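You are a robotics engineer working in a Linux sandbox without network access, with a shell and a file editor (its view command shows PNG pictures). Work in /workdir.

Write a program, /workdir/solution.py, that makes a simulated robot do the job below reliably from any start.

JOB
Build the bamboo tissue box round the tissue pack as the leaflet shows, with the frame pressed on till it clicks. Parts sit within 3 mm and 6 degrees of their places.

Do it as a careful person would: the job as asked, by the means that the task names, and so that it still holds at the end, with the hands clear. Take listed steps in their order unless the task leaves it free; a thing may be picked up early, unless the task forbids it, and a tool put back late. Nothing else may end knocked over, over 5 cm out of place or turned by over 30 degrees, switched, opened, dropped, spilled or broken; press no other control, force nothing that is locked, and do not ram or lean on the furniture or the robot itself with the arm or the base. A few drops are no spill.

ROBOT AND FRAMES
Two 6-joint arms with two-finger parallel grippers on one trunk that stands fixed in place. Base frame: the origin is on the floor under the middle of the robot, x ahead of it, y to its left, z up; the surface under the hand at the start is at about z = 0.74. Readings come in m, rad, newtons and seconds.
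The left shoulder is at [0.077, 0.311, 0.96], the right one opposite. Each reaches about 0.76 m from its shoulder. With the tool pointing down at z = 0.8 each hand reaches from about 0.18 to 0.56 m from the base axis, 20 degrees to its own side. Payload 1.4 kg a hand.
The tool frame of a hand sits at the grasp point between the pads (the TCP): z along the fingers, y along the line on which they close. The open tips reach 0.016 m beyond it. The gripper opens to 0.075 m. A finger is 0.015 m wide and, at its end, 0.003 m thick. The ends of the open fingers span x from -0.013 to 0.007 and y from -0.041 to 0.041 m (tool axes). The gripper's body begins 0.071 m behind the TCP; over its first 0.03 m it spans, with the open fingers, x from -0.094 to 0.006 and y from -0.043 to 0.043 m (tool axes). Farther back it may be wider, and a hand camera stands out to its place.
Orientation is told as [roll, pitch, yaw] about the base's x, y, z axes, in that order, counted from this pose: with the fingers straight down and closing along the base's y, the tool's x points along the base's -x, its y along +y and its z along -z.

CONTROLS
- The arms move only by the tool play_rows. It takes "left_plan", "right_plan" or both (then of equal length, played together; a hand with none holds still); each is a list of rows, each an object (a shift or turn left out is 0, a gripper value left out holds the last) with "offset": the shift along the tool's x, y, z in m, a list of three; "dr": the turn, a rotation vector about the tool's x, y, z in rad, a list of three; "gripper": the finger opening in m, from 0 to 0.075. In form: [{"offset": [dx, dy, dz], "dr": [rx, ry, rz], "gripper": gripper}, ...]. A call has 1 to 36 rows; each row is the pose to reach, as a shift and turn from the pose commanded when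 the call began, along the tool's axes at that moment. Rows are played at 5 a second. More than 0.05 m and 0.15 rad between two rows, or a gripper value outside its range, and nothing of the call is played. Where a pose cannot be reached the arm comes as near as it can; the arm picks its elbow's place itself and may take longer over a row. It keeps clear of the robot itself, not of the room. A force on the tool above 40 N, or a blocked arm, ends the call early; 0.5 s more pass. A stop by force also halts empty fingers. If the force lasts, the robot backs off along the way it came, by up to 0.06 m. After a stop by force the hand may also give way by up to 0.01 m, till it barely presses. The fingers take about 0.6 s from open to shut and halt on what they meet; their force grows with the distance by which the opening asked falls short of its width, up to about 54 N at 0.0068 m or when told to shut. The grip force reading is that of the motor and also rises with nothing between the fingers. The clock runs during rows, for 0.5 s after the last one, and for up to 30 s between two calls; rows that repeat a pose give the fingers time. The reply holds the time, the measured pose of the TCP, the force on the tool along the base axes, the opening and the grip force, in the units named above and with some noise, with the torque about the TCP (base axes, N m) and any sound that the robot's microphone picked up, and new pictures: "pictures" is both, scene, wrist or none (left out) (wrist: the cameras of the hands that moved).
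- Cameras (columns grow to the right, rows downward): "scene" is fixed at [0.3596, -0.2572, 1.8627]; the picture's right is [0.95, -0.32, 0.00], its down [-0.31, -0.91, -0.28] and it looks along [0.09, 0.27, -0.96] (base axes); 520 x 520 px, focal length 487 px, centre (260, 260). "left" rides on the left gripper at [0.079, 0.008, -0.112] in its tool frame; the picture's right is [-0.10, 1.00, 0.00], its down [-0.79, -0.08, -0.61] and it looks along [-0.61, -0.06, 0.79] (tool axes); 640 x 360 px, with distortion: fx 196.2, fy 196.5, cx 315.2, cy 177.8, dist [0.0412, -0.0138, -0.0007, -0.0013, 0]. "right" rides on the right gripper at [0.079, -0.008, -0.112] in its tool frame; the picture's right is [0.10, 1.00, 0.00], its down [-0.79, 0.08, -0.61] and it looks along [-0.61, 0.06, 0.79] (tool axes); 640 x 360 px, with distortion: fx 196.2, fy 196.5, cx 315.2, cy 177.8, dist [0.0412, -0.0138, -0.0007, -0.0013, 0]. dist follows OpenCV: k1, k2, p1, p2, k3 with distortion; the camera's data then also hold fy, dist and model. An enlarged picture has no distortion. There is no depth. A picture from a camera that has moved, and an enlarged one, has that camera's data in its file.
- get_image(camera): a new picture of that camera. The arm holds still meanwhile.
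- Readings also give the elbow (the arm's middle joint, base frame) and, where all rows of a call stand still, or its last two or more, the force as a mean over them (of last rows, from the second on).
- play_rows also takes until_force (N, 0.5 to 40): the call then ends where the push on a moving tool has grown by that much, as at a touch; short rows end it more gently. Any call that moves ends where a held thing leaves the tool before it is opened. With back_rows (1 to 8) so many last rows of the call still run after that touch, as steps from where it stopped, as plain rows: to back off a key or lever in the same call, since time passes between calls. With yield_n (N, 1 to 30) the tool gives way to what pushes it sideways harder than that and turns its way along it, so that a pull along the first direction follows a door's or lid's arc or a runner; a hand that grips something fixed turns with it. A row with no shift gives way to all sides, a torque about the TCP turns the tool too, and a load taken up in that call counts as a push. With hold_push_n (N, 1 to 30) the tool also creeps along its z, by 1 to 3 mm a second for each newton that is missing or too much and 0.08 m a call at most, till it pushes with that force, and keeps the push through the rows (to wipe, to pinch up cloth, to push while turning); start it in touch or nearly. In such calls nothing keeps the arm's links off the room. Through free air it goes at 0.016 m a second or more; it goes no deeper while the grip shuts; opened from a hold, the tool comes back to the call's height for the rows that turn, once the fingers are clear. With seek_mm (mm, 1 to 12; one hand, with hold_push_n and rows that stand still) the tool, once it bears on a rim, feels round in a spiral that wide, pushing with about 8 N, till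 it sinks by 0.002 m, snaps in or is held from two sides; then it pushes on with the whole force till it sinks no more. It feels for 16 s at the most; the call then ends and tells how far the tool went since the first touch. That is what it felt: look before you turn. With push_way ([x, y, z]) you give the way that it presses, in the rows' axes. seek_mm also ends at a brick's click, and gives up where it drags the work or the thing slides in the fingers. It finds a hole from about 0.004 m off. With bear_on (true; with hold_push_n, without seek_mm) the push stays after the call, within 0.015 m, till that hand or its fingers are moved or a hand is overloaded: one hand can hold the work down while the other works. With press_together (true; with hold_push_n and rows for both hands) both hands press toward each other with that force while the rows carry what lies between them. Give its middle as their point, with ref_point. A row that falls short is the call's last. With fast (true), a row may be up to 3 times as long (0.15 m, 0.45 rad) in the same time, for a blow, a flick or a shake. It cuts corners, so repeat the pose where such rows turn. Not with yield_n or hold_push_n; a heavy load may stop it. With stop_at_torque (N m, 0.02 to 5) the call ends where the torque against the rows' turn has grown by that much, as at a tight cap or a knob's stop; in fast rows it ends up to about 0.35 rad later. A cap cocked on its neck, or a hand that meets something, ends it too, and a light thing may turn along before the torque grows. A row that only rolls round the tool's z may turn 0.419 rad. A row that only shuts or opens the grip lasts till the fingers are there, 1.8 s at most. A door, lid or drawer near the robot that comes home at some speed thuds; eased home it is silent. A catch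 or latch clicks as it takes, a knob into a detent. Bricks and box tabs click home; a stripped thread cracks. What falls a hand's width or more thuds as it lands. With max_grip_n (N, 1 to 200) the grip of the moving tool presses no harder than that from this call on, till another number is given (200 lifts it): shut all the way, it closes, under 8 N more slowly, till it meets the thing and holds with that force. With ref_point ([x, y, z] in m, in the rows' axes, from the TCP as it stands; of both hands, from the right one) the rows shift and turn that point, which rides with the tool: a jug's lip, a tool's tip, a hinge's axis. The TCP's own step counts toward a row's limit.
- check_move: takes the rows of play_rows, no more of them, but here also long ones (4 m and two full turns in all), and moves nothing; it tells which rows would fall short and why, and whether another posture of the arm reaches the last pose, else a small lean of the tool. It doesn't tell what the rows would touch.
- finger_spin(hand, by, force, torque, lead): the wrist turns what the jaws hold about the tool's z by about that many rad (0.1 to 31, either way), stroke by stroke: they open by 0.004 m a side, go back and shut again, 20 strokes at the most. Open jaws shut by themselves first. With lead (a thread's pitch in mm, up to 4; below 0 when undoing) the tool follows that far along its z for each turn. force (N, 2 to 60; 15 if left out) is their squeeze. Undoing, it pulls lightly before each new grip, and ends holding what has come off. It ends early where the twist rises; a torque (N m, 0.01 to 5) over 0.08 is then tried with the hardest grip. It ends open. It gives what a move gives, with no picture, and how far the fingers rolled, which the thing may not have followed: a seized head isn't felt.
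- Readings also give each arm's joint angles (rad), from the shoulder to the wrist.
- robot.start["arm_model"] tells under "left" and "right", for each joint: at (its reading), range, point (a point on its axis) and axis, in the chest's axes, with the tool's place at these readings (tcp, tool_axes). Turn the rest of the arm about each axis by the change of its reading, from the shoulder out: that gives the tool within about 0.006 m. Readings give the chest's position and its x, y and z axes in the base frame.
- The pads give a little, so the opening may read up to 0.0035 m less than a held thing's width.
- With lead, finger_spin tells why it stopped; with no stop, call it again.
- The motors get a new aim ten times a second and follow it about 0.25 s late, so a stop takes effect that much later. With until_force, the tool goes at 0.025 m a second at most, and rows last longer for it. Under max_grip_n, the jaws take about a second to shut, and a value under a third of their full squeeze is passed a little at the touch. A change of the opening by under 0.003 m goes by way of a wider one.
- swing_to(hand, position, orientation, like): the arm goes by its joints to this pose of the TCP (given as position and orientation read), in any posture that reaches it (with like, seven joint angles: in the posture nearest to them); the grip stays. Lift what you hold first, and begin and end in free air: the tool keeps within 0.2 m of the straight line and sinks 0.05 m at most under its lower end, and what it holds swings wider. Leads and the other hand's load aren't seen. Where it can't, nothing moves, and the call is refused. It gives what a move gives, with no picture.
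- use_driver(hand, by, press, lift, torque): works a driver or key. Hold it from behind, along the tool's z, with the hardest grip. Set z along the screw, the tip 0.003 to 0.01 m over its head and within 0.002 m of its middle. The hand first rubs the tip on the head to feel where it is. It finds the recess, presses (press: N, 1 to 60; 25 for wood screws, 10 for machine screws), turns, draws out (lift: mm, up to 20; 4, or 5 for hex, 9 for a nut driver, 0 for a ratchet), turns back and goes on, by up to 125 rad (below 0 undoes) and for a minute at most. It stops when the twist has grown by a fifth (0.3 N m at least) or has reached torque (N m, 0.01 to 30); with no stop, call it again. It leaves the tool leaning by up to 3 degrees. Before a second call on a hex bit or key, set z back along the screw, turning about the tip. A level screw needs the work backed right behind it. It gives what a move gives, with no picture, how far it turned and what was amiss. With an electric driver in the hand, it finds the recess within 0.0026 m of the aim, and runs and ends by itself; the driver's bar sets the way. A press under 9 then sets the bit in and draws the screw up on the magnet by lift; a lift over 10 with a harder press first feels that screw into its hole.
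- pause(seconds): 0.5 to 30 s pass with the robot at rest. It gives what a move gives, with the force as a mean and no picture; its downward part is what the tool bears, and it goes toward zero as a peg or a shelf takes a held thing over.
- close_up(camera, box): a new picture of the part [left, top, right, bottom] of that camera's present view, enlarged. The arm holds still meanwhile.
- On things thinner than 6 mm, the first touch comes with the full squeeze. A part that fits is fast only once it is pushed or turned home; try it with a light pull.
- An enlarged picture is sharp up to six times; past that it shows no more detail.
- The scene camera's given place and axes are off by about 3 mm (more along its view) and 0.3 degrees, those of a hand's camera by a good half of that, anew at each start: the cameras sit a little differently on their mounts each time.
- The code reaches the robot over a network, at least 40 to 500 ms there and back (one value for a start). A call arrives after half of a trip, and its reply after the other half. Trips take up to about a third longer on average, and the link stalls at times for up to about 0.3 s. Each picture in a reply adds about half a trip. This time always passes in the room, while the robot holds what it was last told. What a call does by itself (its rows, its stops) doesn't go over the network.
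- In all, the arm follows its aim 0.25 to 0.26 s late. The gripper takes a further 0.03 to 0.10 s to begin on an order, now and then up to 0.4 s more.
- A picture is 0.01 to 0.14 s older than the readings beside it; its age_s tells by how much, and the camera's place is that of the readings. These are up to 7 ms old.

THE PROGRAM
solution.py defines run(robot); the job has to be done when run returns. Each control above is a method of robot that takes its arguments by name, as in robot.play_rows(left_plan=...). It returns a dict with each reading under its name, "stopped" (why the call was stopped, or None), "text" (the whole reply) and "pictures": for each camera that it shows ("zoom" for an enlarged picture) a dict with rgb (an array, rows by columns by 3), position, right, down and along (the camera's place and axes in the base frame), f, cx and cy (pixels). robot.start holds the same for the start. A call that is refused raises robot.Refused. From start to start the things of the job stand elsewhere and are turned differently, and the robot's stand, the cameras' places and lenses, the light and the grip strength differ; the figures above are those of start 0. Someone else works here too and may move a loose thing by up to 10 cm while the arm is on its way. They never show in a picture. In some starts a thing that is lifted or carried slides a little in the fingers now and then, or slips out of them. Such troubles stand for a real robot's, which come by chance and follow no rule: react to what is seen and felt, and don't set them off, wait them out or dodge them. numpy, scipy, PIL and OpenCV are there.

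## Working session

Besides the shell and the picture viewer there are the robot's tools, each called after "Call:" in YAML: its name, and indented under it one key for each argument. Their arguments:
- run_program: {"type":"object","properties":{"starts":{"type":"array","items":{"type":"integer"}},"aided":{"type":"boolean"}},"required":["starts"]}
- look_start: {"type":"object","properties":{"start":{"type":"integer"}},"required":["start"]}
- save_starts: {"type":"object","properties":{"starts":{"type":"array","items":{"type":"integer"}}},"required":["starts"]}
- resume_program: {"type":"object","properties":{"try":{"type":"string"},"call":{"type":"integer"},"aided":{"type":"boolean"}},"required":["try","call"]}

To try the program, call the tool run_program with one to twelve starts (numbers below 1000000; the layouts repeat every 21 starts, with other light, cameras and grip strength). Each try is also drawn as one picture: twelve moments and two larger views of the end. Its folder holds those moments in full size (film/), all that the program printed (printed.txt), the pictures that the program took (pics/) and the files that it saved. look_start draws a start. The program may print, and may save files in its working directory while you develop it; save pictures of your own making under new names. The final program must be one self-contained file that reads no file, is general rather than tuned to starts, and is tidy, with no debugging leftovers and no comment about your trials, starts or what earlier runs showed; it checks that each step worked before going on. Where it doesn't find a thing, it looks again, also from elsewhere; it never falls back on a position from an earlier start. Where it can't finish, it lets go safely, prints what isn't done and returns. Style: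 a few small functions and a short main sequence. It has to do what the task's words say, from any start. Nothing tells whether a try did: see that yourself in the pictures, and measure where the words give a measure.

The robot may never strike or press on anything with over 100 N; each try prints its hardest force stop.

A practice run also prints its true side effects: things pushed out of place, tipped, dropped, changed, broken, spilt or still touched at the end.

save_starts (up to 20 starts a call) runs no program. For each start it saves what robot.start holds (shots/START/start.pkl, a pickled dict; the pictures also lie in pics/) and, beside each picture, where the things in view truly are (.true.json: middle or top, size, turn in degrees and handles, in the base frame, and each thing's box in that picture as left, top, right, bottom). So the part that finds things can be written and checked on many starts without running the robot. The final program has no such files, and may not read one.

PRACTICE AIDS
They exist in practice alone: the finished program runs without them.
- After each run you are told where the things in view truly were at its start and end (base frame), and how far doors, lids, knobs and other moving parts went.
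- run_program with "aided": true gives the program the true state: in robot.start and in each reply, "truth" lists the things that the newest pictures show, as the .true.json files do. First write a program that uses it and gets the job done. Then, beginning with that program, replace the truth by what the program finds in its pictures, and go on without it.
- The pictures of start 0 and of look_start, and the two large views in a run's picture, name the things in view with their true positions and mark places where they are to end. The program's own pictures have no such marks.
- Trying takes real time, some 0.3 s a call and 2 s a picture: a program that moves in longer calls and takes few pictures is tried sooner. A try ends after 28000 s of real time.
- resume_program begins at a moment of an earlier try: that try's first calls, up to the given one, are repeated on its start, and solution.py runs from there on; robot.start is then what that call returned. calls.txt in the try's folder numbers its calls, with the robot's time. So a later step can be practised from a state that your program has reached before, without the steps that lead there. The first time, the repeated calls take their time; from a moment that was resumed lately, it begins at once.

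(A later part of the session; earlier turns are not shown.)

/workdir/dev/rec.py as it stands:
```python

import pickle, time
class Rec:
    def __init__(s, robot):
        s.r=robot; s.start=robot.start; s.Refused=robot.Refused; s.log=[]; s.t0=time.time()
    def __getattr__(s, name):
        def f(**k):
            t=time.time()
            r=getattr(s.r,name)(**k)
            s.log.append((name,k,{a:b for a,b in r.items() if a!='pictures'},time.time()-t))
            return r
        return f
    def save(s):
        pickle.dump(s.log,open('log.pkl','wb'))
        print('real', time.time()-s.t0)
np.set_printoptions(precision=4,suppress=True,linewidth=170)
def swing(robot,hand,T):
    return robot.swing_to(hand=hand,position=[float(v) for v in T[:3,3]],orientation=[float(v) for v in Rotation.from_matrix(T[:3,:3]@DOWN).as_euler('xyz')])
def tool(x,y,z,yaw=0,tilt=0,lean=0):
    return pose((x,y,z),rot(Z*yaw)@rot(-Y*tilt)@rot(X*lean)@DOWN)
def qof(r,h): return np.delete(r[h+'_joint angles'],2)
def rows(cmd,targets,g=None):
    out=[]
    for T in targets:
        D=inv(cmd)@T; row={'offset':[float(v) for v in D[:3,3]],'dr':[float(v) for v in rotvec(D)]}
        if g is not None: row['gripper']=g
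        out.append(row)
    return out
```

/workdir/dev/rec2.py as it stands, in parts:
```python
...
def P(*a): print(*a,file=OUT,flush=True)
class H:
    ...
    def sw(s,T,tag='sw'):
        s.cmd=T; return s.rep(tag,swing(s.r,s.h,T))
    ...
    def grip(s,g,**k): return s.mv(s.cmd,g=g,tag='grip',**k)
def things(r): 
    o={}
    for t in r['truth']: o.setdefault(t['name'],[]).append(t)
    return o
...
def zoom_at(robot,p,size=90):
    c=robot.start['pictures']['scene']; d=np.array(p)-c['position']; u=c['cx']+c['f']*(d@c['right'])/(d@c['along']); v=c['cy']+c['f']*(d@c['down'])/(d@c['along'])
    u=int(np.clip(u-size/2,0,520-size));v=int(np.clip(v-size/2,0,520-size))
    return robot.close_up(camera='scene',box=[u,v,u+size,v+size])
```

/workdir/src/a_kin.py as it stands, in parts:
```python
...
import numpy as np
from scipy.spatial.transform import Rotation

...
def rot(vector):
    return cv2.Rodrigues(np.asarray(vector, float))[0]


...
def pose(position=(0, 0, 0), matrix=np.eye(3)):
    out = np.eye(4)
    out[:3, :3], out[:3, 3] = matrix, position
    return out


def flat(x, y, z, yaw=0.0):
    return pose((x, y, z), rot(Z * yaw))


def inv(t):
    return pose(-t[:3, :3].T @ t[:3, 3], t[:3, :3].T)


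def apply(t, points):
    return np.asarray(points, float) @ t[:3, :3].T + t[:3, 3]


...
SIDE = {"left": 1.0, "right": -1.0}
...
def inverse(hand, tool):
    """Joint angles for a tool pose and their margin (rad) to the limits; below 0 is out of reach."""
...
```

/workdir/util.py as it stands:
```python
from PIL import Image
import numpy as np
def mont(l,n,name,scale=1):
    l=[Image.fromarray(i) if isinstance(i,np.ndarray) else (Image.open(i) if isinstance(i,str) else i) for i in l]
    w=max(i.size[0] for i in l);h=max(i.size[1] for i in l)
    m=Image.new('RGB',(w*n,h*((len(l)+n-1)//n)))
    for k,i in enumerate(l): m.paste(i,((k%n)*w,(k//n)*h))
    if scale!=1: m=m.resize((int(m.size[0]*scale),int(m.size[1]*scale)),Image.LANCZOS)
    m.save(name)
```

View /workdir/pics/m1.png

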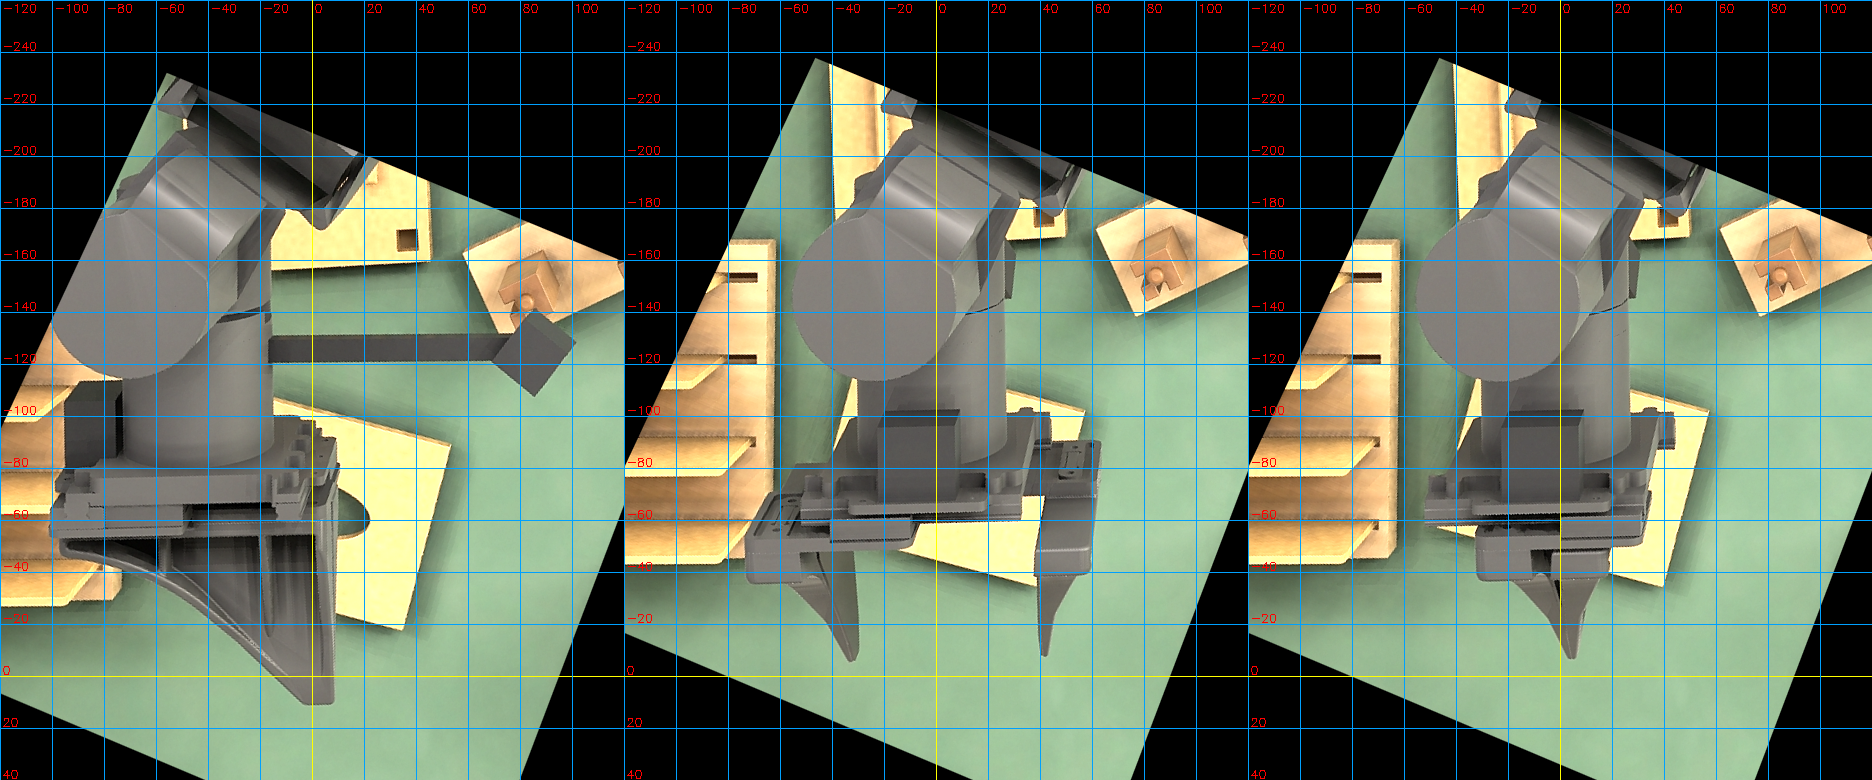

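```bash
cd /workdir; cat > dev/col.py <<'E'
import sys,json,pickle; sys.path[:0]=['src','.']
from a_kin import *
np.set_printoptions(precision=2,suppress=True,linewidth=170)
res={}
for i in range(20):
    s=pickle.load(open(f'shots/{i}/start.pkl','rb')); th=json.load(open(f'shots/{i}/pics/000_scene.true.json'))['things']
    c=s['pictures']['scene']; im=c['rgb'].astype(float)
    def at(P):
        W=P-c['position'];z=W@c['along'];u=c['cx']+c['f']*(W@c['right'])/z;v=c['cy']+c['f']*(W@c['down'])/z
        return im[np.clip(v.astype(int),0,519),np.clip(u.astype(int),0,519)]
    g=np.mgrid[.25:.75:.02,-.5:.5:.02].reshape(2,-1).T; tab=np.median(at(np.c_[g,np.full(len(g),.74)]),0)
    res.setdefault('table',[]).append(np.r_[np.log(tab[[0,2]]/tab[1]),tab[1]])
    pts={'floor board':[(x,y,.001) for x in(-.04,0,.04) for y in(-.015,0,.015)],'tissue pack':[(x,y,.025) for x in(-.04,0,.04) for y in(-.02,.02)],'press plate':[(x,y,.005) for x in(-.04,.04) for y in(-.02,0,.02)],'slotted lid':[(x,y,.007) for x in(-.04,0,.04) for y in(-.03,.03)],'box frame':[(x,y,.006) for x in(-.04,0,.04) for y in(-.05,.05)],'post stand':[(x,y,.009) for x in(-.1,-.055,0,.055,.1) for y in(-.018,.018)],'panel rack':[(x,y,.01) for x in(-.05,0,.05) for y in(-.075,-.042,0,.075)],'grooved post':[(0,0,.04),(.005,.005,.038),(-.005,-.005,.038)]}
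    for t in th:
        if t['name'] in pts:
            v=np.median(at(apply(flat(*t['centre'],math.radians(t['yaw'])),pts[t['name']])),0)
            res.setdefault(t['name'],[]).append(np.r_[np.log(v[[0,2]]/v[1])-np.log(tab[[0,2]]/tab[1]),v[1]/tab[1]])
for k,v in res.items(): print(k,np.percentile(v,[0,20,50,80,100],axis=0).T.ravel())
E
python3 dev/col.py
```

```text
table [ -0.32  -0.23  -0.21  -0.18  -0.15  -0.24  -0.23  -0.2   -0.16  -0.11  94.   107.9  115.5  126.2  159.  ]
floor board [ 0.22  0.41  0.41  0.43  0.44 -0.25 -0.23 -0.22 -0.21  0.21  0.84  1.23  1.31  1.34  1.4 ]
grooved post [ 0.06  0.44  0.49  0.52  0.67 -0.41 -0.18 -0.13 -0.09  0.22  0.39  0.64  0.75  0.82  2.16]
tissue pack [0.13 0.16 0.17 0.19 0.2  0.14 0.16 0.17 0.19 0.23 1.4  1.83 2.02 2.09 2.15]
press plate [ 0.32  0.41  0.44  0.47  0.49 -0.04 -0.03 -0.01  0.01  0.04  0.6   0.64  0.7   0.72  0.78]
slotted lid [ 0.22  0.4   0.41  0.42  0.44 -0.24 -0.23 -0.22 -0.21  0.2   0.55  1.3   1.34  1.38  1.44]
box frame [ 0.21  0.45  0.49  0.51  0.53 -0.17 -0.15 -0.14 -0.1   0.16  0.52  0.75  0.82  0.85  1.  ]
post stand [ 0.31  0.37  0.39  0.41  0.42 -0.14 -0.1  -0.09 -0.07 -0.    0.77  1.04  1.13  1.22  1.42]
panel rack [ 0.36  0.39  0.43  0.44  0.48 -0.27 -0.19 -0.15 -0.1   0.05  0.74  0.91  1.01  1.19  1.42]
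```

```bash
cd /workdir; sed -i 's/^from scipy.spatial.transform import Rotation/from scipy.spatial import ConvexHull\nfrom scipy.spatial.transform import Rotation/' src/a_kin.py
cat > src/b_shapes.py <<'E'


# ---------------------------------------------------------------- shapes of the kit (drawn in mm)

TABLE = 0.74
GREEN, WOOD, WHITE, GREY = range(4)


def rectangle(length, width, x=0.0, y=0.0):
    return np.array([(1, -1), (1, 1), (-1, 1), (-1, -1)]) * (length / 2, width / 2) + (x, y)


def oval(length, width, x=0.0, y=0.0, sides=24):
    angles = np.arange(sides) * 2 * math.pi / sides
    return np.c_[np.cos(angles) * length / 2 + x, np.sin(angles) * width / 2 + y]


class Shape:
    """Points along the edges of a part, for finding it, and convex solids, for what it hides or hits."""

    def __init__(self, colour=WOOD):
        self.colour, self.solids, self.corners = colour, [], np.zeros((0, 3))
        self.edges = np.zeros((0, 14))

    def edge(self, start, end, face, other, smooth=False):
        start, end = np.array(start) / 1000, np.array(end) / 1000
        length = np.linalg.norm(end - start)
        count = max(1, round(length / (0.002 if length < 0.03 else 0.004)))
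        points = start + np.outer((np.arange(count) + 0.5) / count, end - start)
        rest = np.r_[(end - start) / length, face, other, length / count, smooth]
        self.edges = np.vstack([self.edges, np.c_[points, np.tile(rest, (count, 1))]])
        return self

    def prism(self, outline, low, high, hole=False, top=True, foot=True, upright=True):
        after = np.roll(outline, -1, axis=0)
        along = after - outline
        normals = np.c_[along[:, 1], -along[:, 0], np.zeros(len(along))] / np.linalg.norm(along, axis=1)[:, None]
        normals = -normals if hole else normals
        for a, b, normal, before in zip(outline, after, normals, np.roll(normals, 1, axis=0)):
            if top:
                self.edge((*a, high), (*b, high), normal, Z)
            if foot:
                self.edge((*a, low), (*b, low), normal, normal if hole else -Z)
            if upright and not hole:
                self.edge((*a, low), (*a, high), normal, before, smooth=normal @ before > 0.8)
        return self

    def hull(self, points):
        points = np.array(points) / 1000
        self.solids.append(np.unique(ConvexHull(points).equations.round(6), axis=0))
        self.corners = np.vstack([self.corners, points])
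        return self

    def solid(self, outline, low, high):
        return self.hull([(*p, z) for p in outline for z in (low, high)])

    def block(self, outline, low, high, **edges):
        return self.prism(outline, low, high, **edges).solid(outline, low, high)

    def ring(self, outer, inner, low, high):
        """Solids round an opening, both outlines having the same number of corners."""
        for k in range(len(outer)):
            self.solid([outer[k - 1], outer[k], inner[k], inner[k - 1]], low, high)
        return self


CORNERS = np.array([(-63, -48), (63, -48), (63, 48), (-63, 48)])
STAND_PLACES, RACK_PLACES = (-82.5, -27.5, 27.5, 82.5), (-63, -21, 21, 63)


def make_board():
    shape = Shape().block(rectangle(150, 120), 0, 12)
    for x, y in CORNERS:
        shape.prism(rectangle(11, 11, x, y), 2, 12, hole=True, foot=False)
    for y in (-33, 33):
        shape.block(rectangle(70, 6, 0, y), 12, 22, foot=False)
    return shape


def make_post():
    """Origin under the shoulder; the grooves face +x and +y."""
    outline = np.array([(-10, -10), (10, -10), (10, -3), (3.5, -3), (3.5, 3), (10, 3), (10, 10), (3, 10),
                        (3, 3.5), (-3, 3.5), (-3, 10), (-10, 10)])
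    shape = Shape().prism(outline, 0, 75, foot=False, upright=False).block(rectangle(20, 20), 0, 75, top=False)
    for side in (-3, 3):
        shape.edge((10, side, 0), (10, side, 75), X, X).edge((side, 10, 0), (side, 10, 75), Y, Y)
    shape.block(rectangle(10, 10), -10, 0, top=False)
    return shape.prism(oval(8, 8, sides=12), 75, 81, foot=False, top=False).solid(oval(8, 8, sides=6), 75, 83)


def make_stand():
    shape = Shape().block(rectangle(220, 50), 0, 18)
    for x in STAND_PLACES:
        shape.prism(rectangle(11, 11, x), 8, 18, hole=True, foot=False)
    return shape


def make_rack():
    shape = Shape().block(rectangle(132, 160), 0, 20)
    for y in RACK_PLACES:
        shape.prism(rectangle(120, 6, 0, y), 6, 20, hole=True, foot=False)
    return shape


def make_slotted(length, width, low, high, slot):
    shape = Shape().prism(rectangle(length, width), low, high).prism(oval(*slot), 0, high, hole=True)
    outer = np.array([(1, 0), (1, 1), (0, 1), (-1, 1), (-1, 0), (-1, -1), (0, -1), (1, -1)]) * (length / 2, width / 2)
    return shape.ring(outer, oval(*slot, sides=8) * 1.05, low, high)


def make_frame():
    outer, inner = rectangle(150, 120), rectangle(108, 78)
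    shape = Shape().prism(outer, 0, 12).prism(inner, 0, 12, hole=True).ring(outer, inner, 0, 12)
    for x, y in CORNERS:
        shape.prism(oval(9.5, 9.5, x, y, 12), 0, 12, hole=True, foot=False)
    return shape


SHAPES = {
    "board": make_board(), "post": make_post(), "stand": make_stand(), "rack": make_rack(), "frame": make_frame(),
    "short": Shape().block(rectangle(87, 4), 0, 74), "long": Shape().block(rectangle(117, 4), 0, 74),
    "pack": Shape(WHITE).block(rectangle(104, 58), 0, 50),
    "plate": make_slotted(100, 56, 0, 10, (60, 26)), "lid": make_slotted(122, 92, 8, 14, (60, 26)),
}


def make_finger(side):
    shape = Shape(GREY)
    shape.hull([(x, side * y, z) for z, back, thick in ((16, -5, 3), (-8, -29, 8)) for x in (7, back) for y in (0, thick)])
    shape.hull([(x, side * y, z) for z, back, thick in ((-8, -29, 8), (-36, -62, 21)) for x in (7, back) for y in (0, thick)])
    return shape.hull([(x, side * y, z) for z, back in ((-36, -62), (-47, -96), (-75, -96)) for x in (8, back) for y in (0, 25)])


FINGERS = {side: make_finger(side) for side in (-1, 1)}
PALM = Shape(GREY).solid(rectangle(104, 88, -44), -88, -56).solid(oval(60, 60, -44, sides=8), -200, -88)


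class Body:
    def __init__(self, kind, at, shape=None):
        self.kind, self.pose, self.shape = kind, at, shape or SHAPES[kind]


def gripper(tool, gap):
    fingers = [Body("finger", tool @ pose(Y * side * gap / 2), FINGERS[side]) for side in (-1, 1)]
    return fingers + [Body("palm", tool, PALM)]
E
cat > src/c_vision.py <<'E'


# ---------------------------------------------------------------- pictures


def ramp(value, low, high):
    return np.clip((value - low) / (high - low), 0, 1)


def sample(image, pixels):
    grid = np.ascontiguousarray(pixels.reshape(-1, pixels.shape[-2], 2), np.float32)
    out = cv2.remap(image, grid, None, cv2.INTER_LINEAR, borderMode=cv2.BORDER_REPLICATE)
    return out.reshape(pixels.shape[:-1] + image.shape[2:])


def table_colour(rgb):
    pixels = rgb[::4, ::4].reshape(-1, 3).astype(float)
    green = (pixels[:, 1] > 1.1 * pixels[:, 0]) & (pixels[:, 1] > 1.07 * pixels[:, 2]) & (pixels[:, 1] > 30)
    return np.median(pixels[green], axis=0) if green.mean() > 0.03 else np.array([95.0, 116.0, 96.0])


class View:
    """A picture with its camera, and how much each pixel looks like table, wood, white or gripper."""

    def __init__(self, picture, camera=None):
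        self.rgb, self.f, self.centre = picture["rgb"], picture["f"], np.array([picture["cx"], picture["cy"]]) - 0.5
        self.camera = camera_pose(picture) if camera is None else camera
        self.size = np.array(self.rgb.shape[1::-1])
        self.smooth = cv2.GaussianBlur(self.rgb.astype(np.float32), (0, 0), 0.7)
        self.tint = np.log((self.smooth + 3) / (table_colour(self.rgb) + 3)).astype(np.float32)
        red, green, blue = self.tint.transpose(2, 0, 1)
        wood = ramp(red - blue, 0.14, 0.3)
        table = ramp(green - (red + blue) / 2, -0.13, -0.07) * (1 - wood)
        white = (1 - wood) * ramp(blue, 0.1, 0.35) * (1 - table * ramp(blue, 0.6, 0.4))
        self.colours = np.dstack([table * (1 - white), wood, white, (1 - wood) * (1 - table) * (1 - white)]).astype(np.float32)

    def project(self, points):
        local = (points - self.camera[:3, 3]) @ self.camera[:3, :3]
        return self.centre + self.f * local[..., :2] / np.maximum(local[..., 2:], 1e-3)

    def rays(self, pixels):
        return np.c_[(pixels - self.centre) / self.f, np.ones(len(pixels))] @ self.camera[:3, :3].T

    def slopes(self, points):
        """Pixels moved per metre moved, for each point."""
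        local = (points - self.camera[:3, 3]) @ self.camera[:3, :3]
        axes = self.camera[:3, :3].T
        return self.f * (axes[:2] - local[:, :2, None] / local[:, 2:, None] * axes[2]) / local[:, 2:, None]

    def inside(self, pixels, border=3):
        return ((pixels > border) & (pixels < self.size - 1 - border)).all(axis=-1)


def camera_pose(picture):
    axes = np.c_[picture["right"], picture["down"], picture["along"]]
    return pose(picture["position"], Rotation.from_matrix(axes).as_matrix())


def cast(origin, rays, bodies):
    """How far along each ray the first body lies, and that body's colour."""
    nearest, colour = np.full(len(rays), np.inf), np.full(len(rays), GREEN)
    for body in bodies:
        start, ways = apply(inv(body.pose), origin), rays @ body.pose[:3, :3]
        for planes in body.shape.solids:
            speed = ways @ planes[:, :3].T + 1e-12
            reach = -(planes[:, :3] @ start + planes[:, 3] + 0.0001) / speed
            enter = np.where(speed < 0, reach, -np.inf).max(axis=1)
            hit = (enter < np.where(speed > 0, reach, np.inf).min(axis=1)) & (enter > 0) & (enter < nearest)
            nearest[hit], colour[hit] = enter[hit], body.shape.colour
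    return nearest, colour


class Outline:
    """The points on the bodies' edges that a camera should see, with the colour due on either side."""

    def __init__(self, view, bodies):
        eye = view.camera[:3, 3]
        rows = []
        for index, body in enumerate(bodies):
            edges = body.shape.edges
            towards = apply(inv(body.pose), eye) - edges[:, :3]
            towards /= np.linalg.norm(towards, axis=1)[:, None]
            one, other = (towards * edges[:, 6:9]).sum(axis=1), (towards * edges[:, 9:12]).sum(axis=1)
            edges = edges[np.where(edges[:, 13] > 0, one * other < 0, np.maximum(one, other) > 0.02)]
            rows.append(np.c_[apply(body.pose, edges[:, :3]), edges[:, 3:6] @ body.pose[:3, :3].T, edges[:, 12],
                              np.full(len(edges), index)])
        rows = np.vstack(rows)
        rows = rows[((rows[:, :3] - eye) @ view.camera[:3, 2] > 0.03) & view.inside(view.project(rows[:, :3]))]
        sight = rows[:, :3] - eye
        rows = rows[cast(eye, sight, bodies)[0] > 1 - 0.002 / np.linalg.norm(sight, axis=1)]
        pixels = view.project(rows[:, :3])
        along = np.einsum("nij,nj->ni", view.slopes(rows[:, :3]), rows[:, 3:6]) * rows[:, 6:7]
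        spacing = np.linalg.norm(along, axis=1) + 1e-9
        along /= spacing[:, None]
        normals = along[:, ::-1] * (-1, 1)
        sides = np.stack([cast(eye, view.rays(pixels + s * normals), bodies)[1] for s in (-2.5, 2.5)], axis=1)
        keep = (sides != GREY).all(axis=1) & (sides != GREEN).any(axis=1)
        self.points, self.owner, self.sides = rows[keep, :3], rows[keep, 7].astype(int), sides[keep]
        self.along, self.normals = along[keep], normals[keep]
        self.weights = np.minimum(spacing[keep] / 6, 1) * np.where(self.sides[:, 0] == self.sides[:, 1], 0.6, 1)


def edge_candidates(view, outline, pixels, reach):
    """Offsets of the picture's edges across each outline point, and how well each of them fits it."""
    steps = np.arange(-reach - 3, reach + 4)
    lines = pixels[:, None] + steps[:, None] * outline.normals[:, None]
    profile = sum(sample(view.smooth, lines + shift * outline.along[:, None]) for shift in (-1.5, 0, 1.5)) / 3
    change = np.linalg.norm(profile[:, 2:] - profile[:, :-2], axis=2)
    before, peak, after = change[:, 1:-3], change[:, 2:-2], change[:, 3:-1]
    offsets = steps[3:-3] + np.clip((after - before) / (2 * (2 * peak - before - after) + 1e-6), -0.5, 0.5)
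    strength = ramp(peak / (profile[:, 3:-3].sum(axis=2) / 3 + 20), 0.035, 0.14) * (peak >= before) * (peak > after)
    colours, rows = sample(view.colours, lines), np.arange(len(pixels))
    low, high = colours[rows, :, outline.sides[:, 0]], colours[rows, :, outline.sides[:, 1]]
    match = np.maximum(low[:, :-6], low[:, 1:-5]) * np.maximum(high[:, 6:], high[:, 5:-1])
    return offsets, strength * (0.08 + 0.92 * match) * view.inside(pixels)[:, None]


class Freedom:
    """A way in which some bodies may lie off their assumed place: a spread of shifts and turns about a frame."""

    def __init__(self, bodies, frame, spread):
        spread = np.asarray(spread, float)
        self.bodies, self.frame = bodies, frame
        self.spread = spread if spread.ndim == 2 else np.diag(spread)[:, spread > 0]

    def motion(self, amount):
        twist = self.spread @ amount
        return self.frame @ pose(twist[:3], rot(twist[3:])) @ inv(self.frame)

    def rates(self, points):
        axes = self.frame[:3, :3]
        turns = np.cross((axes @ self.spread[3:]).T, (points - self.frame[:3, 3])[:, None])
        return axes @ self.spread[:3] + turns.transpose(0, 2, 1)


class Fit:
    """Moves bodies within their freedoms till their edges lie on those of the picture."""

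    def __init__(self, view, bodies, freedoms):
        self.view, self.bodies, self.freedoms = view, bodies, freedoms
        self.cuts = np.cumsum([0] + [f.spread.shape[1] for f in freedoms])
        self.amount, self.score = np.zeros(self.cuts[-1]), 0.0
        self.information = np.eye(len(self.amount))
        self.look_from(self.amount)
        if len(self.outline.points) > 8:
            trials = [self.refine(start, scales) for start, scales in self.starts()]
            best = max(trials, key=lambda trial: trial[1])[0]
            self.look_from(best)
            if len(self.outline.points) > 8:
                self.amount, self.score = self.refine(best, (1.5, 1, 0.8, 0.7, 0.7))

    def motions(self, amount=None):
        amount = self.amount if amount is None else amount
        return [f.motion(amount[a:b]) for f, a, b in zip(self.freedoms, self.cuts, self.cuts[1:])]

    def moved(self, amount):
        """The whole motion of each body; freedoms that are listed later act first."""
        out = [np.eye(4) for _ in self.bodies]
        for freedom, motion in zip(self.freedoms, self.motions(amount)):
            out = [t @ motion if body in freedom.bodies else t for t, body in zip(out, self.bodies)]
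        return np.array(out)

    def pose_of(self, body):
        return self.moved(self.amount)[self.bodies.index(body)] @ body.pose

    def look_from(self, amount):
        moved = self.moved(amount)
        line = self.outline = Outline(self.view, [Body(b.kind, t @ b.pose, b.shape) for t, b in zip(moved, self.bodies)])
        back = np.linalg.inv(moved)[line.owner]
        self.rest = np.einsum("nij,nj->ni", back[:, :3, :3], line.points) + back[:, :3, 3]
        rates = [f.rates(self.rest) * np.array([b in f.bodies for b in self.bodies])[line.owner, None, None]
                 for f in self.freedoms]
        self.rates = self.view.slopes(line.points) @ np.concatenate(rates, axis=2)
        self.found = np.zeros(len(line.points))

    def pixels(self, amount):
        moved = self.moved(amount)[self.outline.owner]
        return self.view.project(np.einsum("nij,nj->ni", moved[:, :3, :3], self.rest) + moved[:, :3, 3])

    def starts(self):
        """Guesses to refine: the assumed place and, if that is vague, the places where the colours agree best."""
        line = self.outline
        vague = np.percentile(np.linalg.norm(np.einsum("ni,nik->nk", line.normals, self.rates), axis=1), 75)
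        out = [(self.amount, (3, 2, 1.5, 1))]
        border = np.flatnonzero(line.sides[:, 0] != line.sides[:, 1])
        if vague < 2 or len(border) < 10:
            return out
        border = border[::max(1, len(border) // 200)]
        random, pixels = np.random.default_rng(0), self.pixels(self.amount)[border]
        guesses, step = np.zeros((1, len(self.amount))), 1.3
        for blur in (vague / 3, vague / 6, vague / 12):
            colours = cv2.GaussianBlur(self.view.colours, (0, 0), max(1.0, blur))
            guesses = guesses[random.integers(len(guesses), size=1500)] + step * random.normal(size=(1500, len(self.amount)))
            moved = pixels + np.einsum("nik,gk->gni", self.rates[border], guesses)
            apart = max(2.0, blur) * line.normals[border]
            change = sample(colours, moved + apart) - sample(colours, moved - apart)
            rows = np.arange(len(border))
            agree = (change[:, rows, line.sides[border, 1]] - change[:, rows, line.sides[border, 0]]) @ line.weights[border]
            order = np.argsort(0.3 * (guesses ** 2).sum(axis=1) - agree)
            guesses, step = guesses[order[:25]], step / 3.5
        return out + [(guess, (4, 3, 2, 1.5, 1)) for guess in guesses[[0, 4, 12]]]

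    def refine(self, amount, scales):
        line = self.outline
        rates = np.einsum("ni,nik->nk", line.normals, self.rates)
        for scale in scales:
            offsets, fits = edge_candidates(self.view, line, self.pixels(amount), int(2.5 * scale) + 1)
            start = amount
            for _ in range(4):
                near = fits * np.exp(-0.5 * ((offsets - (rates @ (amount - start))[:, None]) / scale) ** 2)
                total = near.sum(axis=1)
                weights = line.weights * total / (total + 0.15) / max(scale, 1) ** 2
                wanted = (near * offsets).sum(axis=1) / (total + 1e-9)
                self.information = (rates.T * weights) @ rates + np.eye(len(amount))
                amount = start + np.linalg.solve(self.information, rates.T @ (weights * wanted) - start)
        self.found = np.minimum(2 * (fits * np.exp(-0.5 * ((offsets - (rates @ (amount - start))[:, None]) / 1.2) ** 2)).max(axis=1), 1)
        return amount, line.weights @ self.found - 0.5 * amount @ amount

    def support(self, *bodies):
        """The share of these bodies' edges that was found, and how much of them is in view."""
        mine = np.isin(self.outline.owner, [self.bodies.index(b) for b in bodies])
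        weights = self.outline.weights[mine]
        return weights @ self.found[mine] / (weights.sum() + 1e-9), weights.sum()
E
cat > dev/lib.py <<'E'
import sys,json,pickle,glob,time,os
sys.path[:0]=['/workdir']
from util import *
for _f in sorted(glob.glob('/workdir/src/[a-y]_*.py')): exec(compile(open(_f).read(),_f,'exec'))
np.set_printoptions(precision=3,suppress=True,linewidth=170)
def loadpic(p):
    c=json.load(open(p.replace('.png','.json'))); c={k:(np.array(v) if isinstance(v,list) else v) for k,v in c.items()}
    c['rgb']=np.array(Image.open(p).convert('RGB'))
    if 'dist' in c:
        K=np.array([[c['f'],0,c['cx']-.5],[0,c['fy'],c['cy']-.5],[0,0,1]]);K2=K.copy();K2[1,1]=c['f']
        c['rgb']=cv2.undistort(c['rgb'],K,c['dist'],None,K2)
    return c
def draw(fit,s=2,prior=False):
    im=cv2.resize(fit.view.rgb,None,fx=s,fy=s,interpolation=cv2.INTER_CUBIC)
    if len(fit.rest)==0: return im
    if prior:
        for p in fit.pixels(fit.amount*0): cv2.circle(im,tuple(((p+.5)*s-.5).round().astype(int)),1,(255,255,0),-1)
    for p,f in zip(fit.pixels(fit.amount),fit.found):
        cv2.circle(im,tuple((((p+.5)*s-.5)*16).round().astype(int)),14,(0,0,255) if f>.5 else (255,0,0),-1,cv2.LINE_AA,4)
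    return im
KIND={'floor board':'board','grooved post':'post','short panel':'short','long panel':'long','tissue pack':'pack','press plate':'plate','slotted lid':'lid','box frame':'frame','post stand':'stand','panel rack':'rack'}
def truebodies(th,postyaw=0):
    o=[]
    for t in th:
        if t['name'] not in KIND: continue
        k=KIND[t['name']]; z=t['foot_top_z'][0]+(.01 if k=='post' else 0)
        o.append(Body(k,flat(*t['centre'][:2],z,math.radians(t['yaw']+(postyaw if k=='post' else 0)))))
    return o
def truth(i): return json.load(open(f'/workdir/shots/{i}/pics/000_scene.true.json'))['things']
E
cat > dev/t_fit.py <<'E'
exec(open('dev/lib.py').read())
ims=[]
for n in range(7,14):
    v=View(loadpic(f'runs/002_start0/pics/{n:03d}_zoom.png')); B=truebodies(truth(0),180)
    t=time.time(); fr=[Freedom(B,flat(.5,0,.74),[.005,.005,.003,0,0,0])]+[Freedom([b],b.pose,[.0005,.0005,0,0,0,.01]) for b in B]
    f=Fit(v,B,fr); print(n,time.time()-t,f.amount[:3]*[5,5,3],[(b.kind,np.round(f.support(b),2)) for b in B if f.support(b)[1]>10]); ims.append(draw(f))
mont([i[60:980,60:980] for i in ims[:2]+ims[2:4]],2,'pics/m1.png');mont([i[160:860,160:860] for i in ims[4:]],3,'pics/m2.png')
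E
python3 dev/t_fit.py
```

```text
7 1.5210521221160889 [5.319 1.397 6.532] [('board', array([  0.85, 255.06]))]
8 3.466529607772827 [ 5.529  3.684 -1.315] [('post', array([ 0.97, 84.6 ])), ('post', array([ 0.99, 97.32])), ('post', array([ 0.96, 93.62])), ('post', array([ 0.97, 72.95])), ('plate', array([  0.59, 136.69])), ('stand', array([  1.  , 170.61]))]
9 0.8566157817840576 [5.711 1.682 0.716] [('short', array([ 0.93, 34.94])), ('short', array([ 0.9 , 35.93])), ('long', array([ 0.91, 47.47])), ('long', array([ 0.95, 49.24])), ('rack', array([  0.97, 293.78]))]
10 0.7878532409667969 [6.091 1.806 0.297] [('frame', array([  0.91, 345.6 ])), ('rack', array([ 0.96, 16.25]))]
11 0.39314746856689453 [5.339 2.013 3.141] [('lid', array([  0.73, 200.45]))]
12 0.33186769485473633 [ 8.518  5.228 -7.812] [('board', array([ 0.76, 35.71])), ('pack', array([  0.61, 127.13]))]
13 0.7937009334564209 [ 5.482  3.863 -1.302] [('post', array([ 0.92, 47.  ])), ('plate', array([  0.65, 185.07])), ('stand', array([ 1., 17.]))]
```

View /workdir/pics/m1.png

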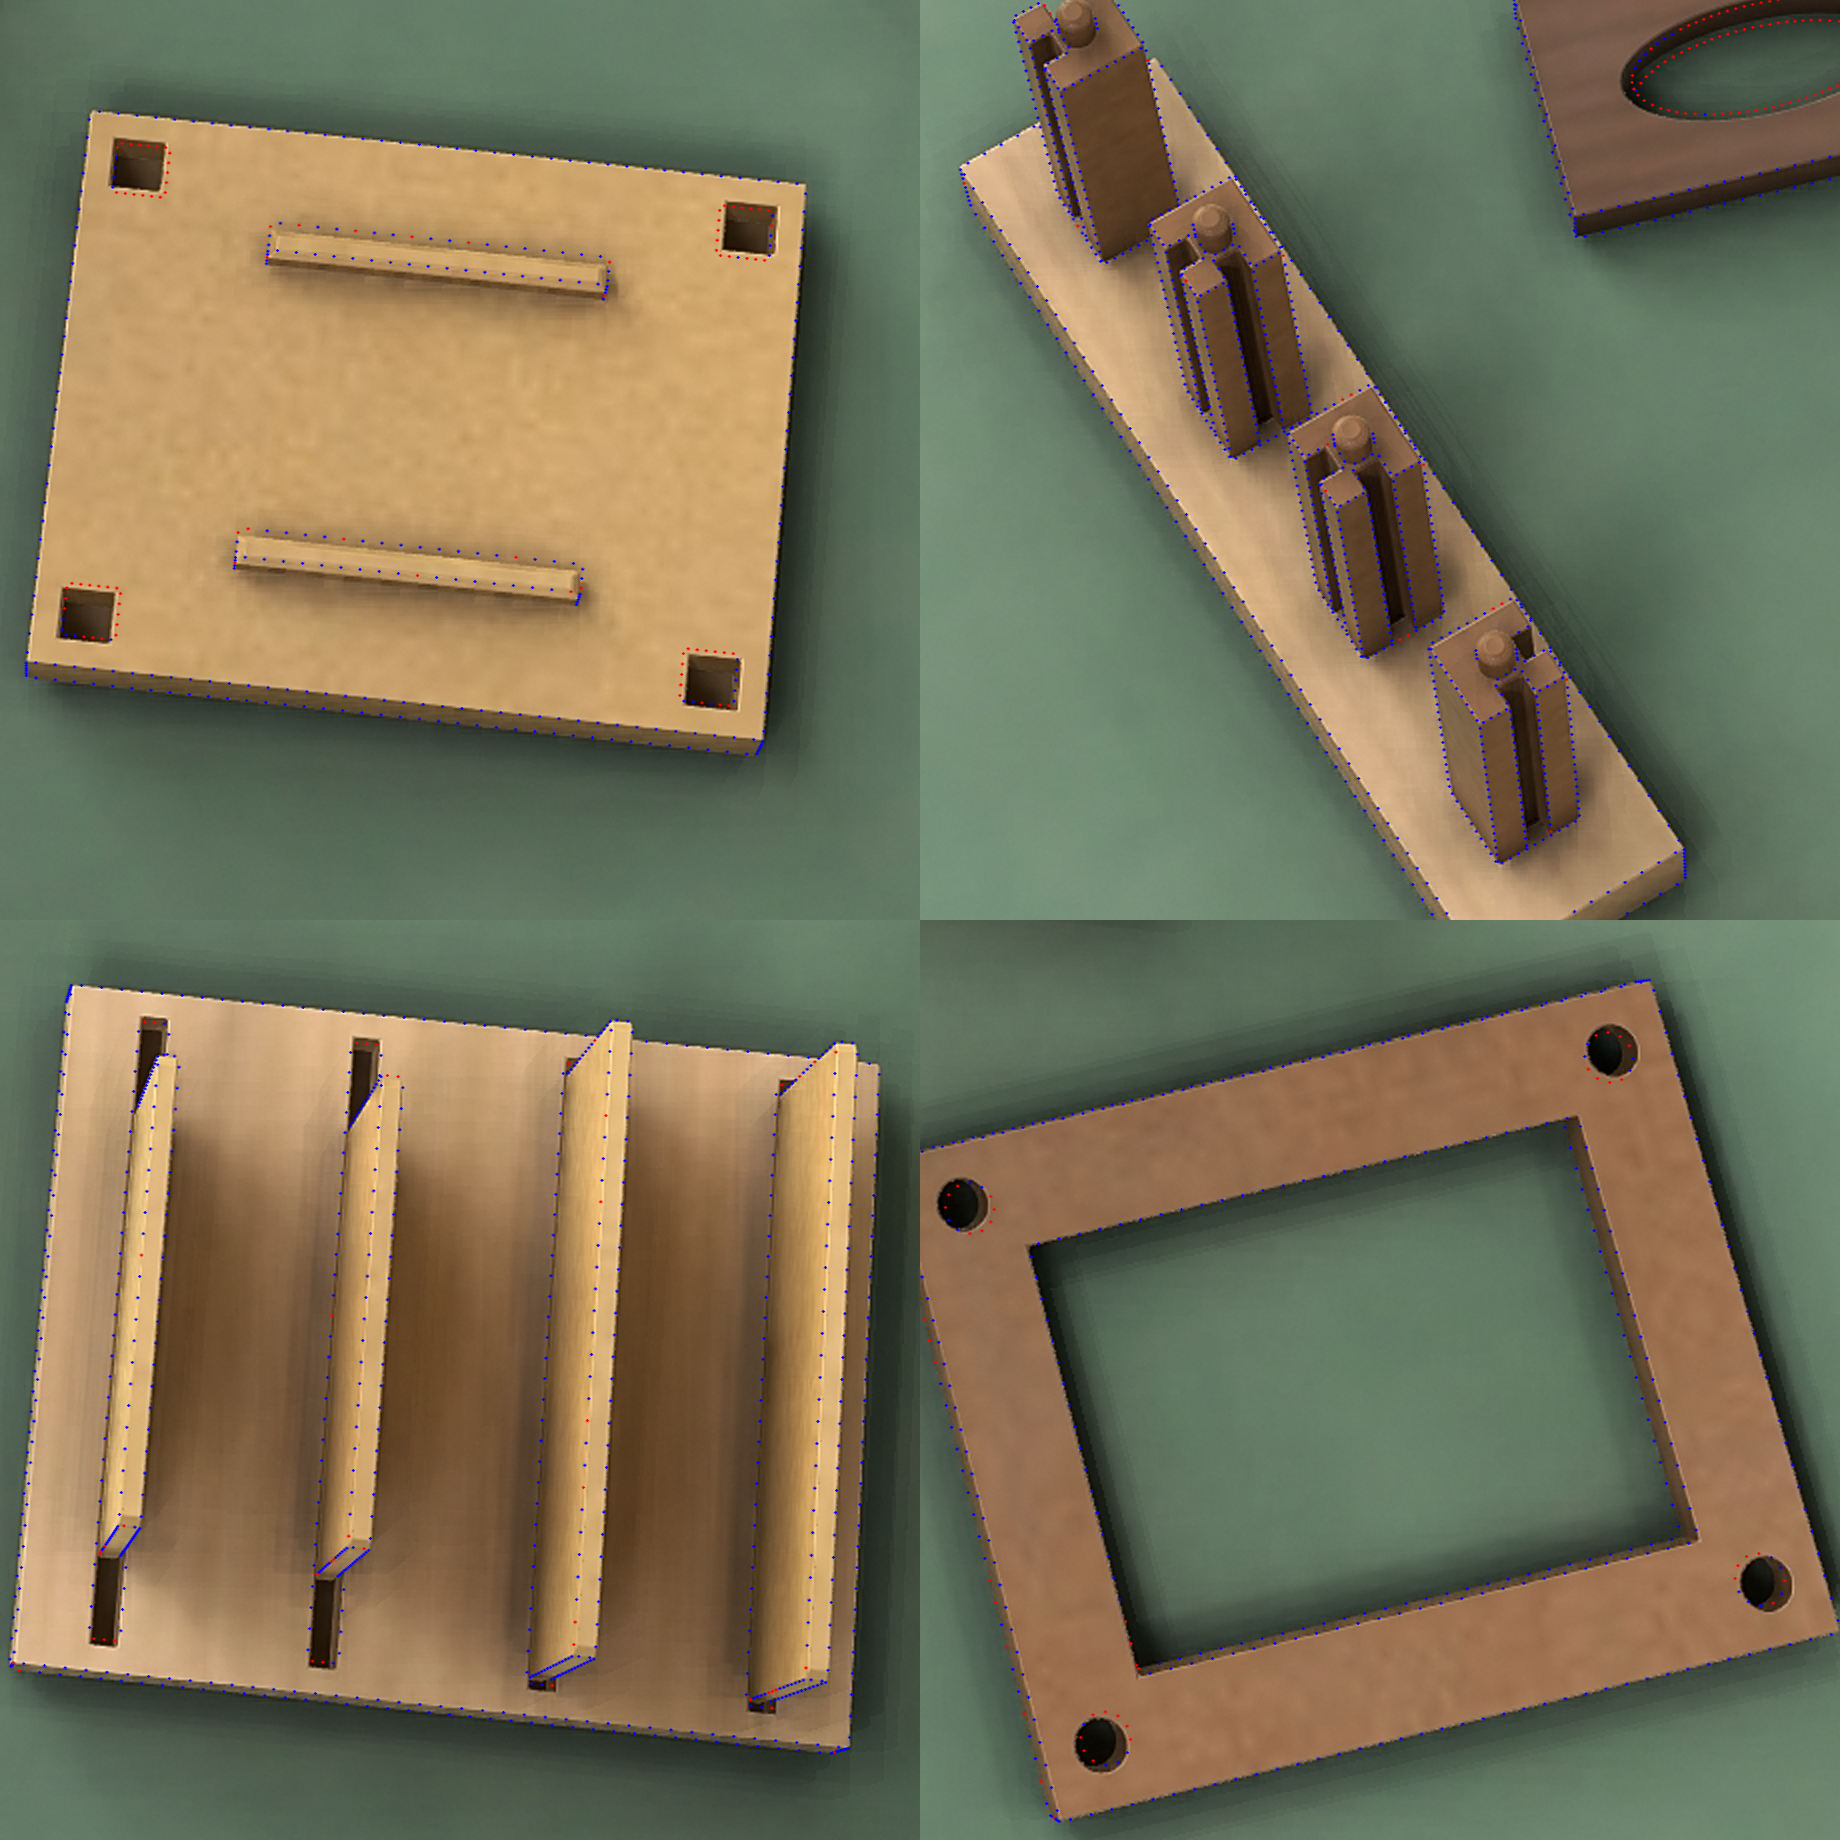

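```bash
cd /workdir; cat > dev/e3.py <<'E'
def go(robot):
    A={h:H(robot,h) for h in SIDE}
    park={h:tool(.16,.55*SIDE[h],.95,1.0*SIDE[h]) for h in SIDE}
    for h in SIDE: A[h].sw(park[h])
    th=things(robot.get_image(camera='scene'))
    P(th)
    for k,v in th.items():
        if 'post'!=k[-4:] and 'panel'!=k[-5:]: zoom_at(robot,v[0]['centre'],100)
    rng=np.random.default_rng(1)
    for h in SIDE:
        s=SIDE[h]
        for g in (.075,0.0):
            A[h].grip(g); robot.close_up(camera=h,box=[245,120,385,199])
        A[h].grip(.02)
        n=0
        while n<26:
            T=tool(rng.uniform(.28,.62),s*rng.uniform(-.1,.4),rng.uniform(.885,.92),rng.uniform(-1.3,.6)*s,rng.choice([0,0,0,rng.uniform(-.2,.7)]),rng.choice([0,0,rng.uniform(-.4,.4)]))@pose((0,0,0),rot(Z*rng.uniform(-2,2)))
            if inverse(h,T)[1]<.05 or apply(T,(.09,0,-.11))[2]<.91: continue
            try: A[h].sw(T)
            except robot.Refused as e: P('refused',e); continue
            n+=1; robot.close_up(camera=h,box=[80,0,560,270])
        A[h].sw(park[h])
E
cat src/a_kin.py dev/rec.py dev/rec2.py dev/e3.py > solution.py
```

```text
(no output)
```

Call:
run_program:
  starts: [10,3,7]
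  aided: true

```text
start 10: the program ran to its end; ended at 94 s after 125 calls; force stops 0; side effects: none; picture: runs/005_start10/film.png
truly, at the start (base frame, m): floor board middle [0.36, 0.062, 0.751], turned -177.0 degrees; grooved post middle [0.37, 0.327, 0.794], turned -65.0 degrees; grooved post middle [0.393, 0.277, 0.794], turned 25.0 degrees; grooved post middle [0.416, 0.227, 0.794], turned 25.0 degrees; grooved post middle [0.439, 0.177, 0.794], turned 115.0 degrees; short panel middle [0.452, -0.095, 0.783], turned -90.0 degrees; short panel middle [0.494, -0.095, 0.783], turned -90.0 degrees; long panel middle [0.536, -0.095, 0.783], turned -90.0 degrees; long panel middle [0.578, -0.095, 0.783], turned -90.0 degrees; tissue pack middle [0.6, 0.29, 0.765], turned -84.0 degrees; press plate middle [0.643, 0.446, 0.745], turned 46.0 degrees; slotted lid middle [0.552, 0.065, 0.747], turned -105.0 degrees; box frame middle [0.486, -0.278, 0.746], turned 83.0 degrees; post stand middle [0.405, 0.252, 0.749], turned -65.0 degrees; panel rack middle [0.515, -0.095, 0.75], turned -90.0 degrees
truly, at the end (base frame, m): floor board middle [0.36, 0.062, 0.751], turned -177.0 degrees; grooved post middle [0.37, 0.327, 0.794], turned -65.0 degrees; grooved post middle [0.393, 0.277, 0.794], turned 25.0 degrees; grooved post middle [0.416, 0.227, 0.794], turned 25.0 degrees; grooved post middle [0.439, 0.177, 0.794], turned 115.0 degrees; short panel middle [0.452, -0.095, 0.783], turned -90.0 degrees; short panel middle [0.494, -0.095, 0.783], turned -90.0 degrees; long panel middle [0.536, -0.095, 0.783], turned -90.0 degrees; long panel middle [0.578, -0.095, 0.783], turned -90.0 degrees; tissue pack middle [0.6, 0.29, 0.765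], turned -84.0 degrees; press plate middle [0.643, 0.446, 0.745], turned 46.0 degrees; slotted lid middle [0.552, 0.065, 0.747], turned -105.0 degrees; box frame middle [0.486, -0.278, 0.746], turned 83.0 degrees; post stand middle [0.405, 0.252, 0.749], turned -65.0 degrees
real 151.0646789073944

start 3: the program ran to its end; ended at 100 s after 125 calls; force stops 0; side effects: none; picture: runs/005_start3/film.png
truly, at the start (base frame, m): floor board middle [0.401, 0.035, 0.751], turned 2.0 degrees; grooved post middle [0.443, 0.337, 0.794], turned -124.0 degrees; grooved post middle [0.413, 0.291, 0.794], turned -34.0 degrees; grooved post middle [0.382, 0.245, 0.794], turned -34.0 degrees; grooved post middle [0.352, 0.199, 0.794], turned 56.0 degrees; short panel middle [0.476, -0.187, 0.783], turned -98.0 degrees; short panel middle [0.517, -0.193, 0.783], turned -98.0 degrees; long panel middle [0.559, -0.199, 0.783], turned -98.0 degrees; long panel middle [0.6, -0.205, 0.783], turned -98.0 degrees; tissue pack middle [0.615, 0.457, 0.765], turned 98.0 degrees; press plate middle [0.586, 0.324, 0.745], turned 4.0 degrees; slotted lid middle [0.694, 0.028, 0.747], turned -40.0 degrees; box frame middle [0.527, -0.429, 0.746], turned 5.0 degrees; post stand middle [0.397, 0.268, 0.749], turned -124.0 degrees; panel rack middle [0.538, -0.196, 0.75], turned -98.0 degrees
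truly, at the end (base frame, m): floor board middle [0.401, 0.035, 0.751], turned 2.0 degrees; grooved post middle [0.443, 0.337, 0.794], turned -124.0 degrees; grooved post middle [0.413, 0.291, 0.794], turned -34.0 degrees; grooved post middle [0.382, 0.245, 0.794], turned -34.0 degrees; grooved post middle [0.352, 0.199, 0.794], turned 56.0 degrees; short panel middle [0.476, -0.187, 0.783], turned -98.0 degrees; short panel middle [0.517, -0.193, 0.783], turned -98.0 degrees; long panel middle [0.559, -0.199, 0.783], turned -98.0 degrees; long panel middle [0.6, -0.205, 0.783], turned -98.0 degrees; tissue pack middle [0.615, 0.457, 0.765], turned 98.0 degrees; press plate middle [0.586, 0.324, 0.745], turned 4.0 degrees; slotted lid middle [0.694, 0.028, 0.747], turned -40.0 degrees; box frame middle [0.527, -0.429, 0.746], turned 5.0 degrees; post stand middle [0.397, 0.268, 0.749], turned -124.0 degrees
real 147.8614273071289

start 7: the program ran to its end; ended at 94 s after 124 calls; force stops 0; side effects: none; picture: runs/005_start7/film.png
truly, at the start (base frame, m): floor board middle [0.396, 0.004, 0.751], turned -155.0 degrees; grooved post middle [0.444, 0.332, 0.794], turned -75.0 degrees; grooved post middle [0.458, 0.279, 0.794], turned 15.0 degrees; grooved post middle [0.473, 0.226, 0.794], turned 15.0 degrees; grooved post middle [0.487, 0.173, 0.794], turned 105.0 degrees; short panel middle [0.457, -0.237, 0.783], turned -70.0 degrees; short panel middle [0.496, -0.222, 0.783], turned -70.0 degrees; long panel middle [0.536, -0.208, 0.783], turned -70.0 degrees; long panel middle [0.575, -0.193, 0.783], turned -70.0 degrees; tissue pack middle [0.604, -0.031, 0.765], turned 96.0 degrees; press plate middle [0.72, 0.333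, 0.745], turned -80.0 degrees; slotted lid middle [0.755, 0.088, 0.747], turned -57.0 degrees; box frame middle [0.753, -0.174, 0.746], turned 88.0 degrees; post stand middle [0.466, 0.252, 0.749], turned -75.0 degrees; panel rack middle [0.516, -0.215, 0.75], turned -70.0 degrees
truly, at the end (base frame, m): floor board middle [0.396, 0.004, 0.751], turned -155.0 degrees; grooved post middle [0.444, 0.332, 0.794], turned -75.0 degrees; grooved post middle [0.458, 0.279, 0.794], turned 15.0 degrees; grooved post middle [0.473, 0.226, 0.794], turned 15.0 degrees; grooved post middle [0.487, 0.173, 0.794], turned 105.0 degrees; short panel middle [0.457, -0.237, 0.783], turned -70.0 degrees; short panel middle [0.496, -0.222, 0.783], turned -70.0 degrees; long panel middle [0.536, -0.208, 0.783], turned -70.0 degrees; long panel middle [0.575, -0.193, 0.783], turned -70.0 degrees; tissue pack middle [0.604, -0.031, 0.765], turned 96.0 degrees; press plate middle [0.72, 0.333, 0.745], turned -80.0 degrees; slotted lid middle [0.755, 0.088, 0.747], turned -57.0 degrees; box frame middle [0.753, -0.174, 0.746], turned 88.0 degrees
real 146.98288702964783
```

```bash
cd /workdir; ls -ld --time-style=full-iso runs/*; grep -c . runs/005*/out.txt; grep -h -i 'refus\|stopped' runs/005*/out.txt | head -5; head -12 runs/005_start10/calls.txt | cut -c1-200; ls runs/005_start10/pics | head -50 | tr '\n' ' '
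```

```text
drwxr-xr-x 4 agent agent 4096 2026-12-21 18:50:51.695834723 +0000 runs/002_start0
drwxr-xr-x 4 agent agent 4096 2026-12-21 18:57:09.187834723 +0000 runs/003_start10
drwxr-xr-x 4 agent agent 4096 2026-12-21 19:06:04.415834723 +0000 runs/004_start10
drwxr-xr-x 4 agent agent 4096 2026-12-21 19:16:22.766811878 +0000 runs/005_start10
drwxr-xr-x 4 agent agent 4096 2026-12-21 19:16:19.780863514 +0000 runs/005_start3
drwxr-xr-x 4 agent agent 4096 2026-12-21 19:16:18.329987565 +0000 runs/005_start7
runs/005_start10/out.txt:63
runs/005_start3/out.txt:63
runs/005_start7/out.txt:63
1 1.8 s swing_to
2 3.7 s swing_to
3 3.8 s get_image
4 4.0 s close_up
5 4.1 s close_up
6 4.2 s close_up
7 4.4 s close_up
8 4.5 s close_up
9 4.7 s close_up
10 5.5 s play_rows
11 5.6 s close_up
12 7.0 s play_rows
000_left.json 000_left.png 000_right.json 000_right.png 000_scene.json 000_scene.png 003_scene.json 003_scene.png 004_zoom.json 004_zoom.png 005_zoom.json 005_zoom.png 006_zoom.json 006_zoom.png 007_zoom.json 007_zoom.png 008_zoom.json 008_zoom.png 009_zoom.json 009_zoom.png 011_zoom.json 011_zoom.png 013_zoom.json 013_zoom.png 017_zoom.json 017_zoom.png 019_zoom.json 019_zoom.png 021_zoom.json 021_zoom.png 024_zoom.json 024_zoom.png 026_zoom.json 026_zoom.png 028_zoom.json 028_zoom.png 030_zoom.json 030_zoom.png 033_zoom.json 033_zoom.png 035_zoom.json 035_zoom.png 037_zoom.json 037_zoom.png 039_zoom.json 039_zoom.png 042_zoom.json 042_zoom.png 044_zoom.json 044_zoom.png 
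```

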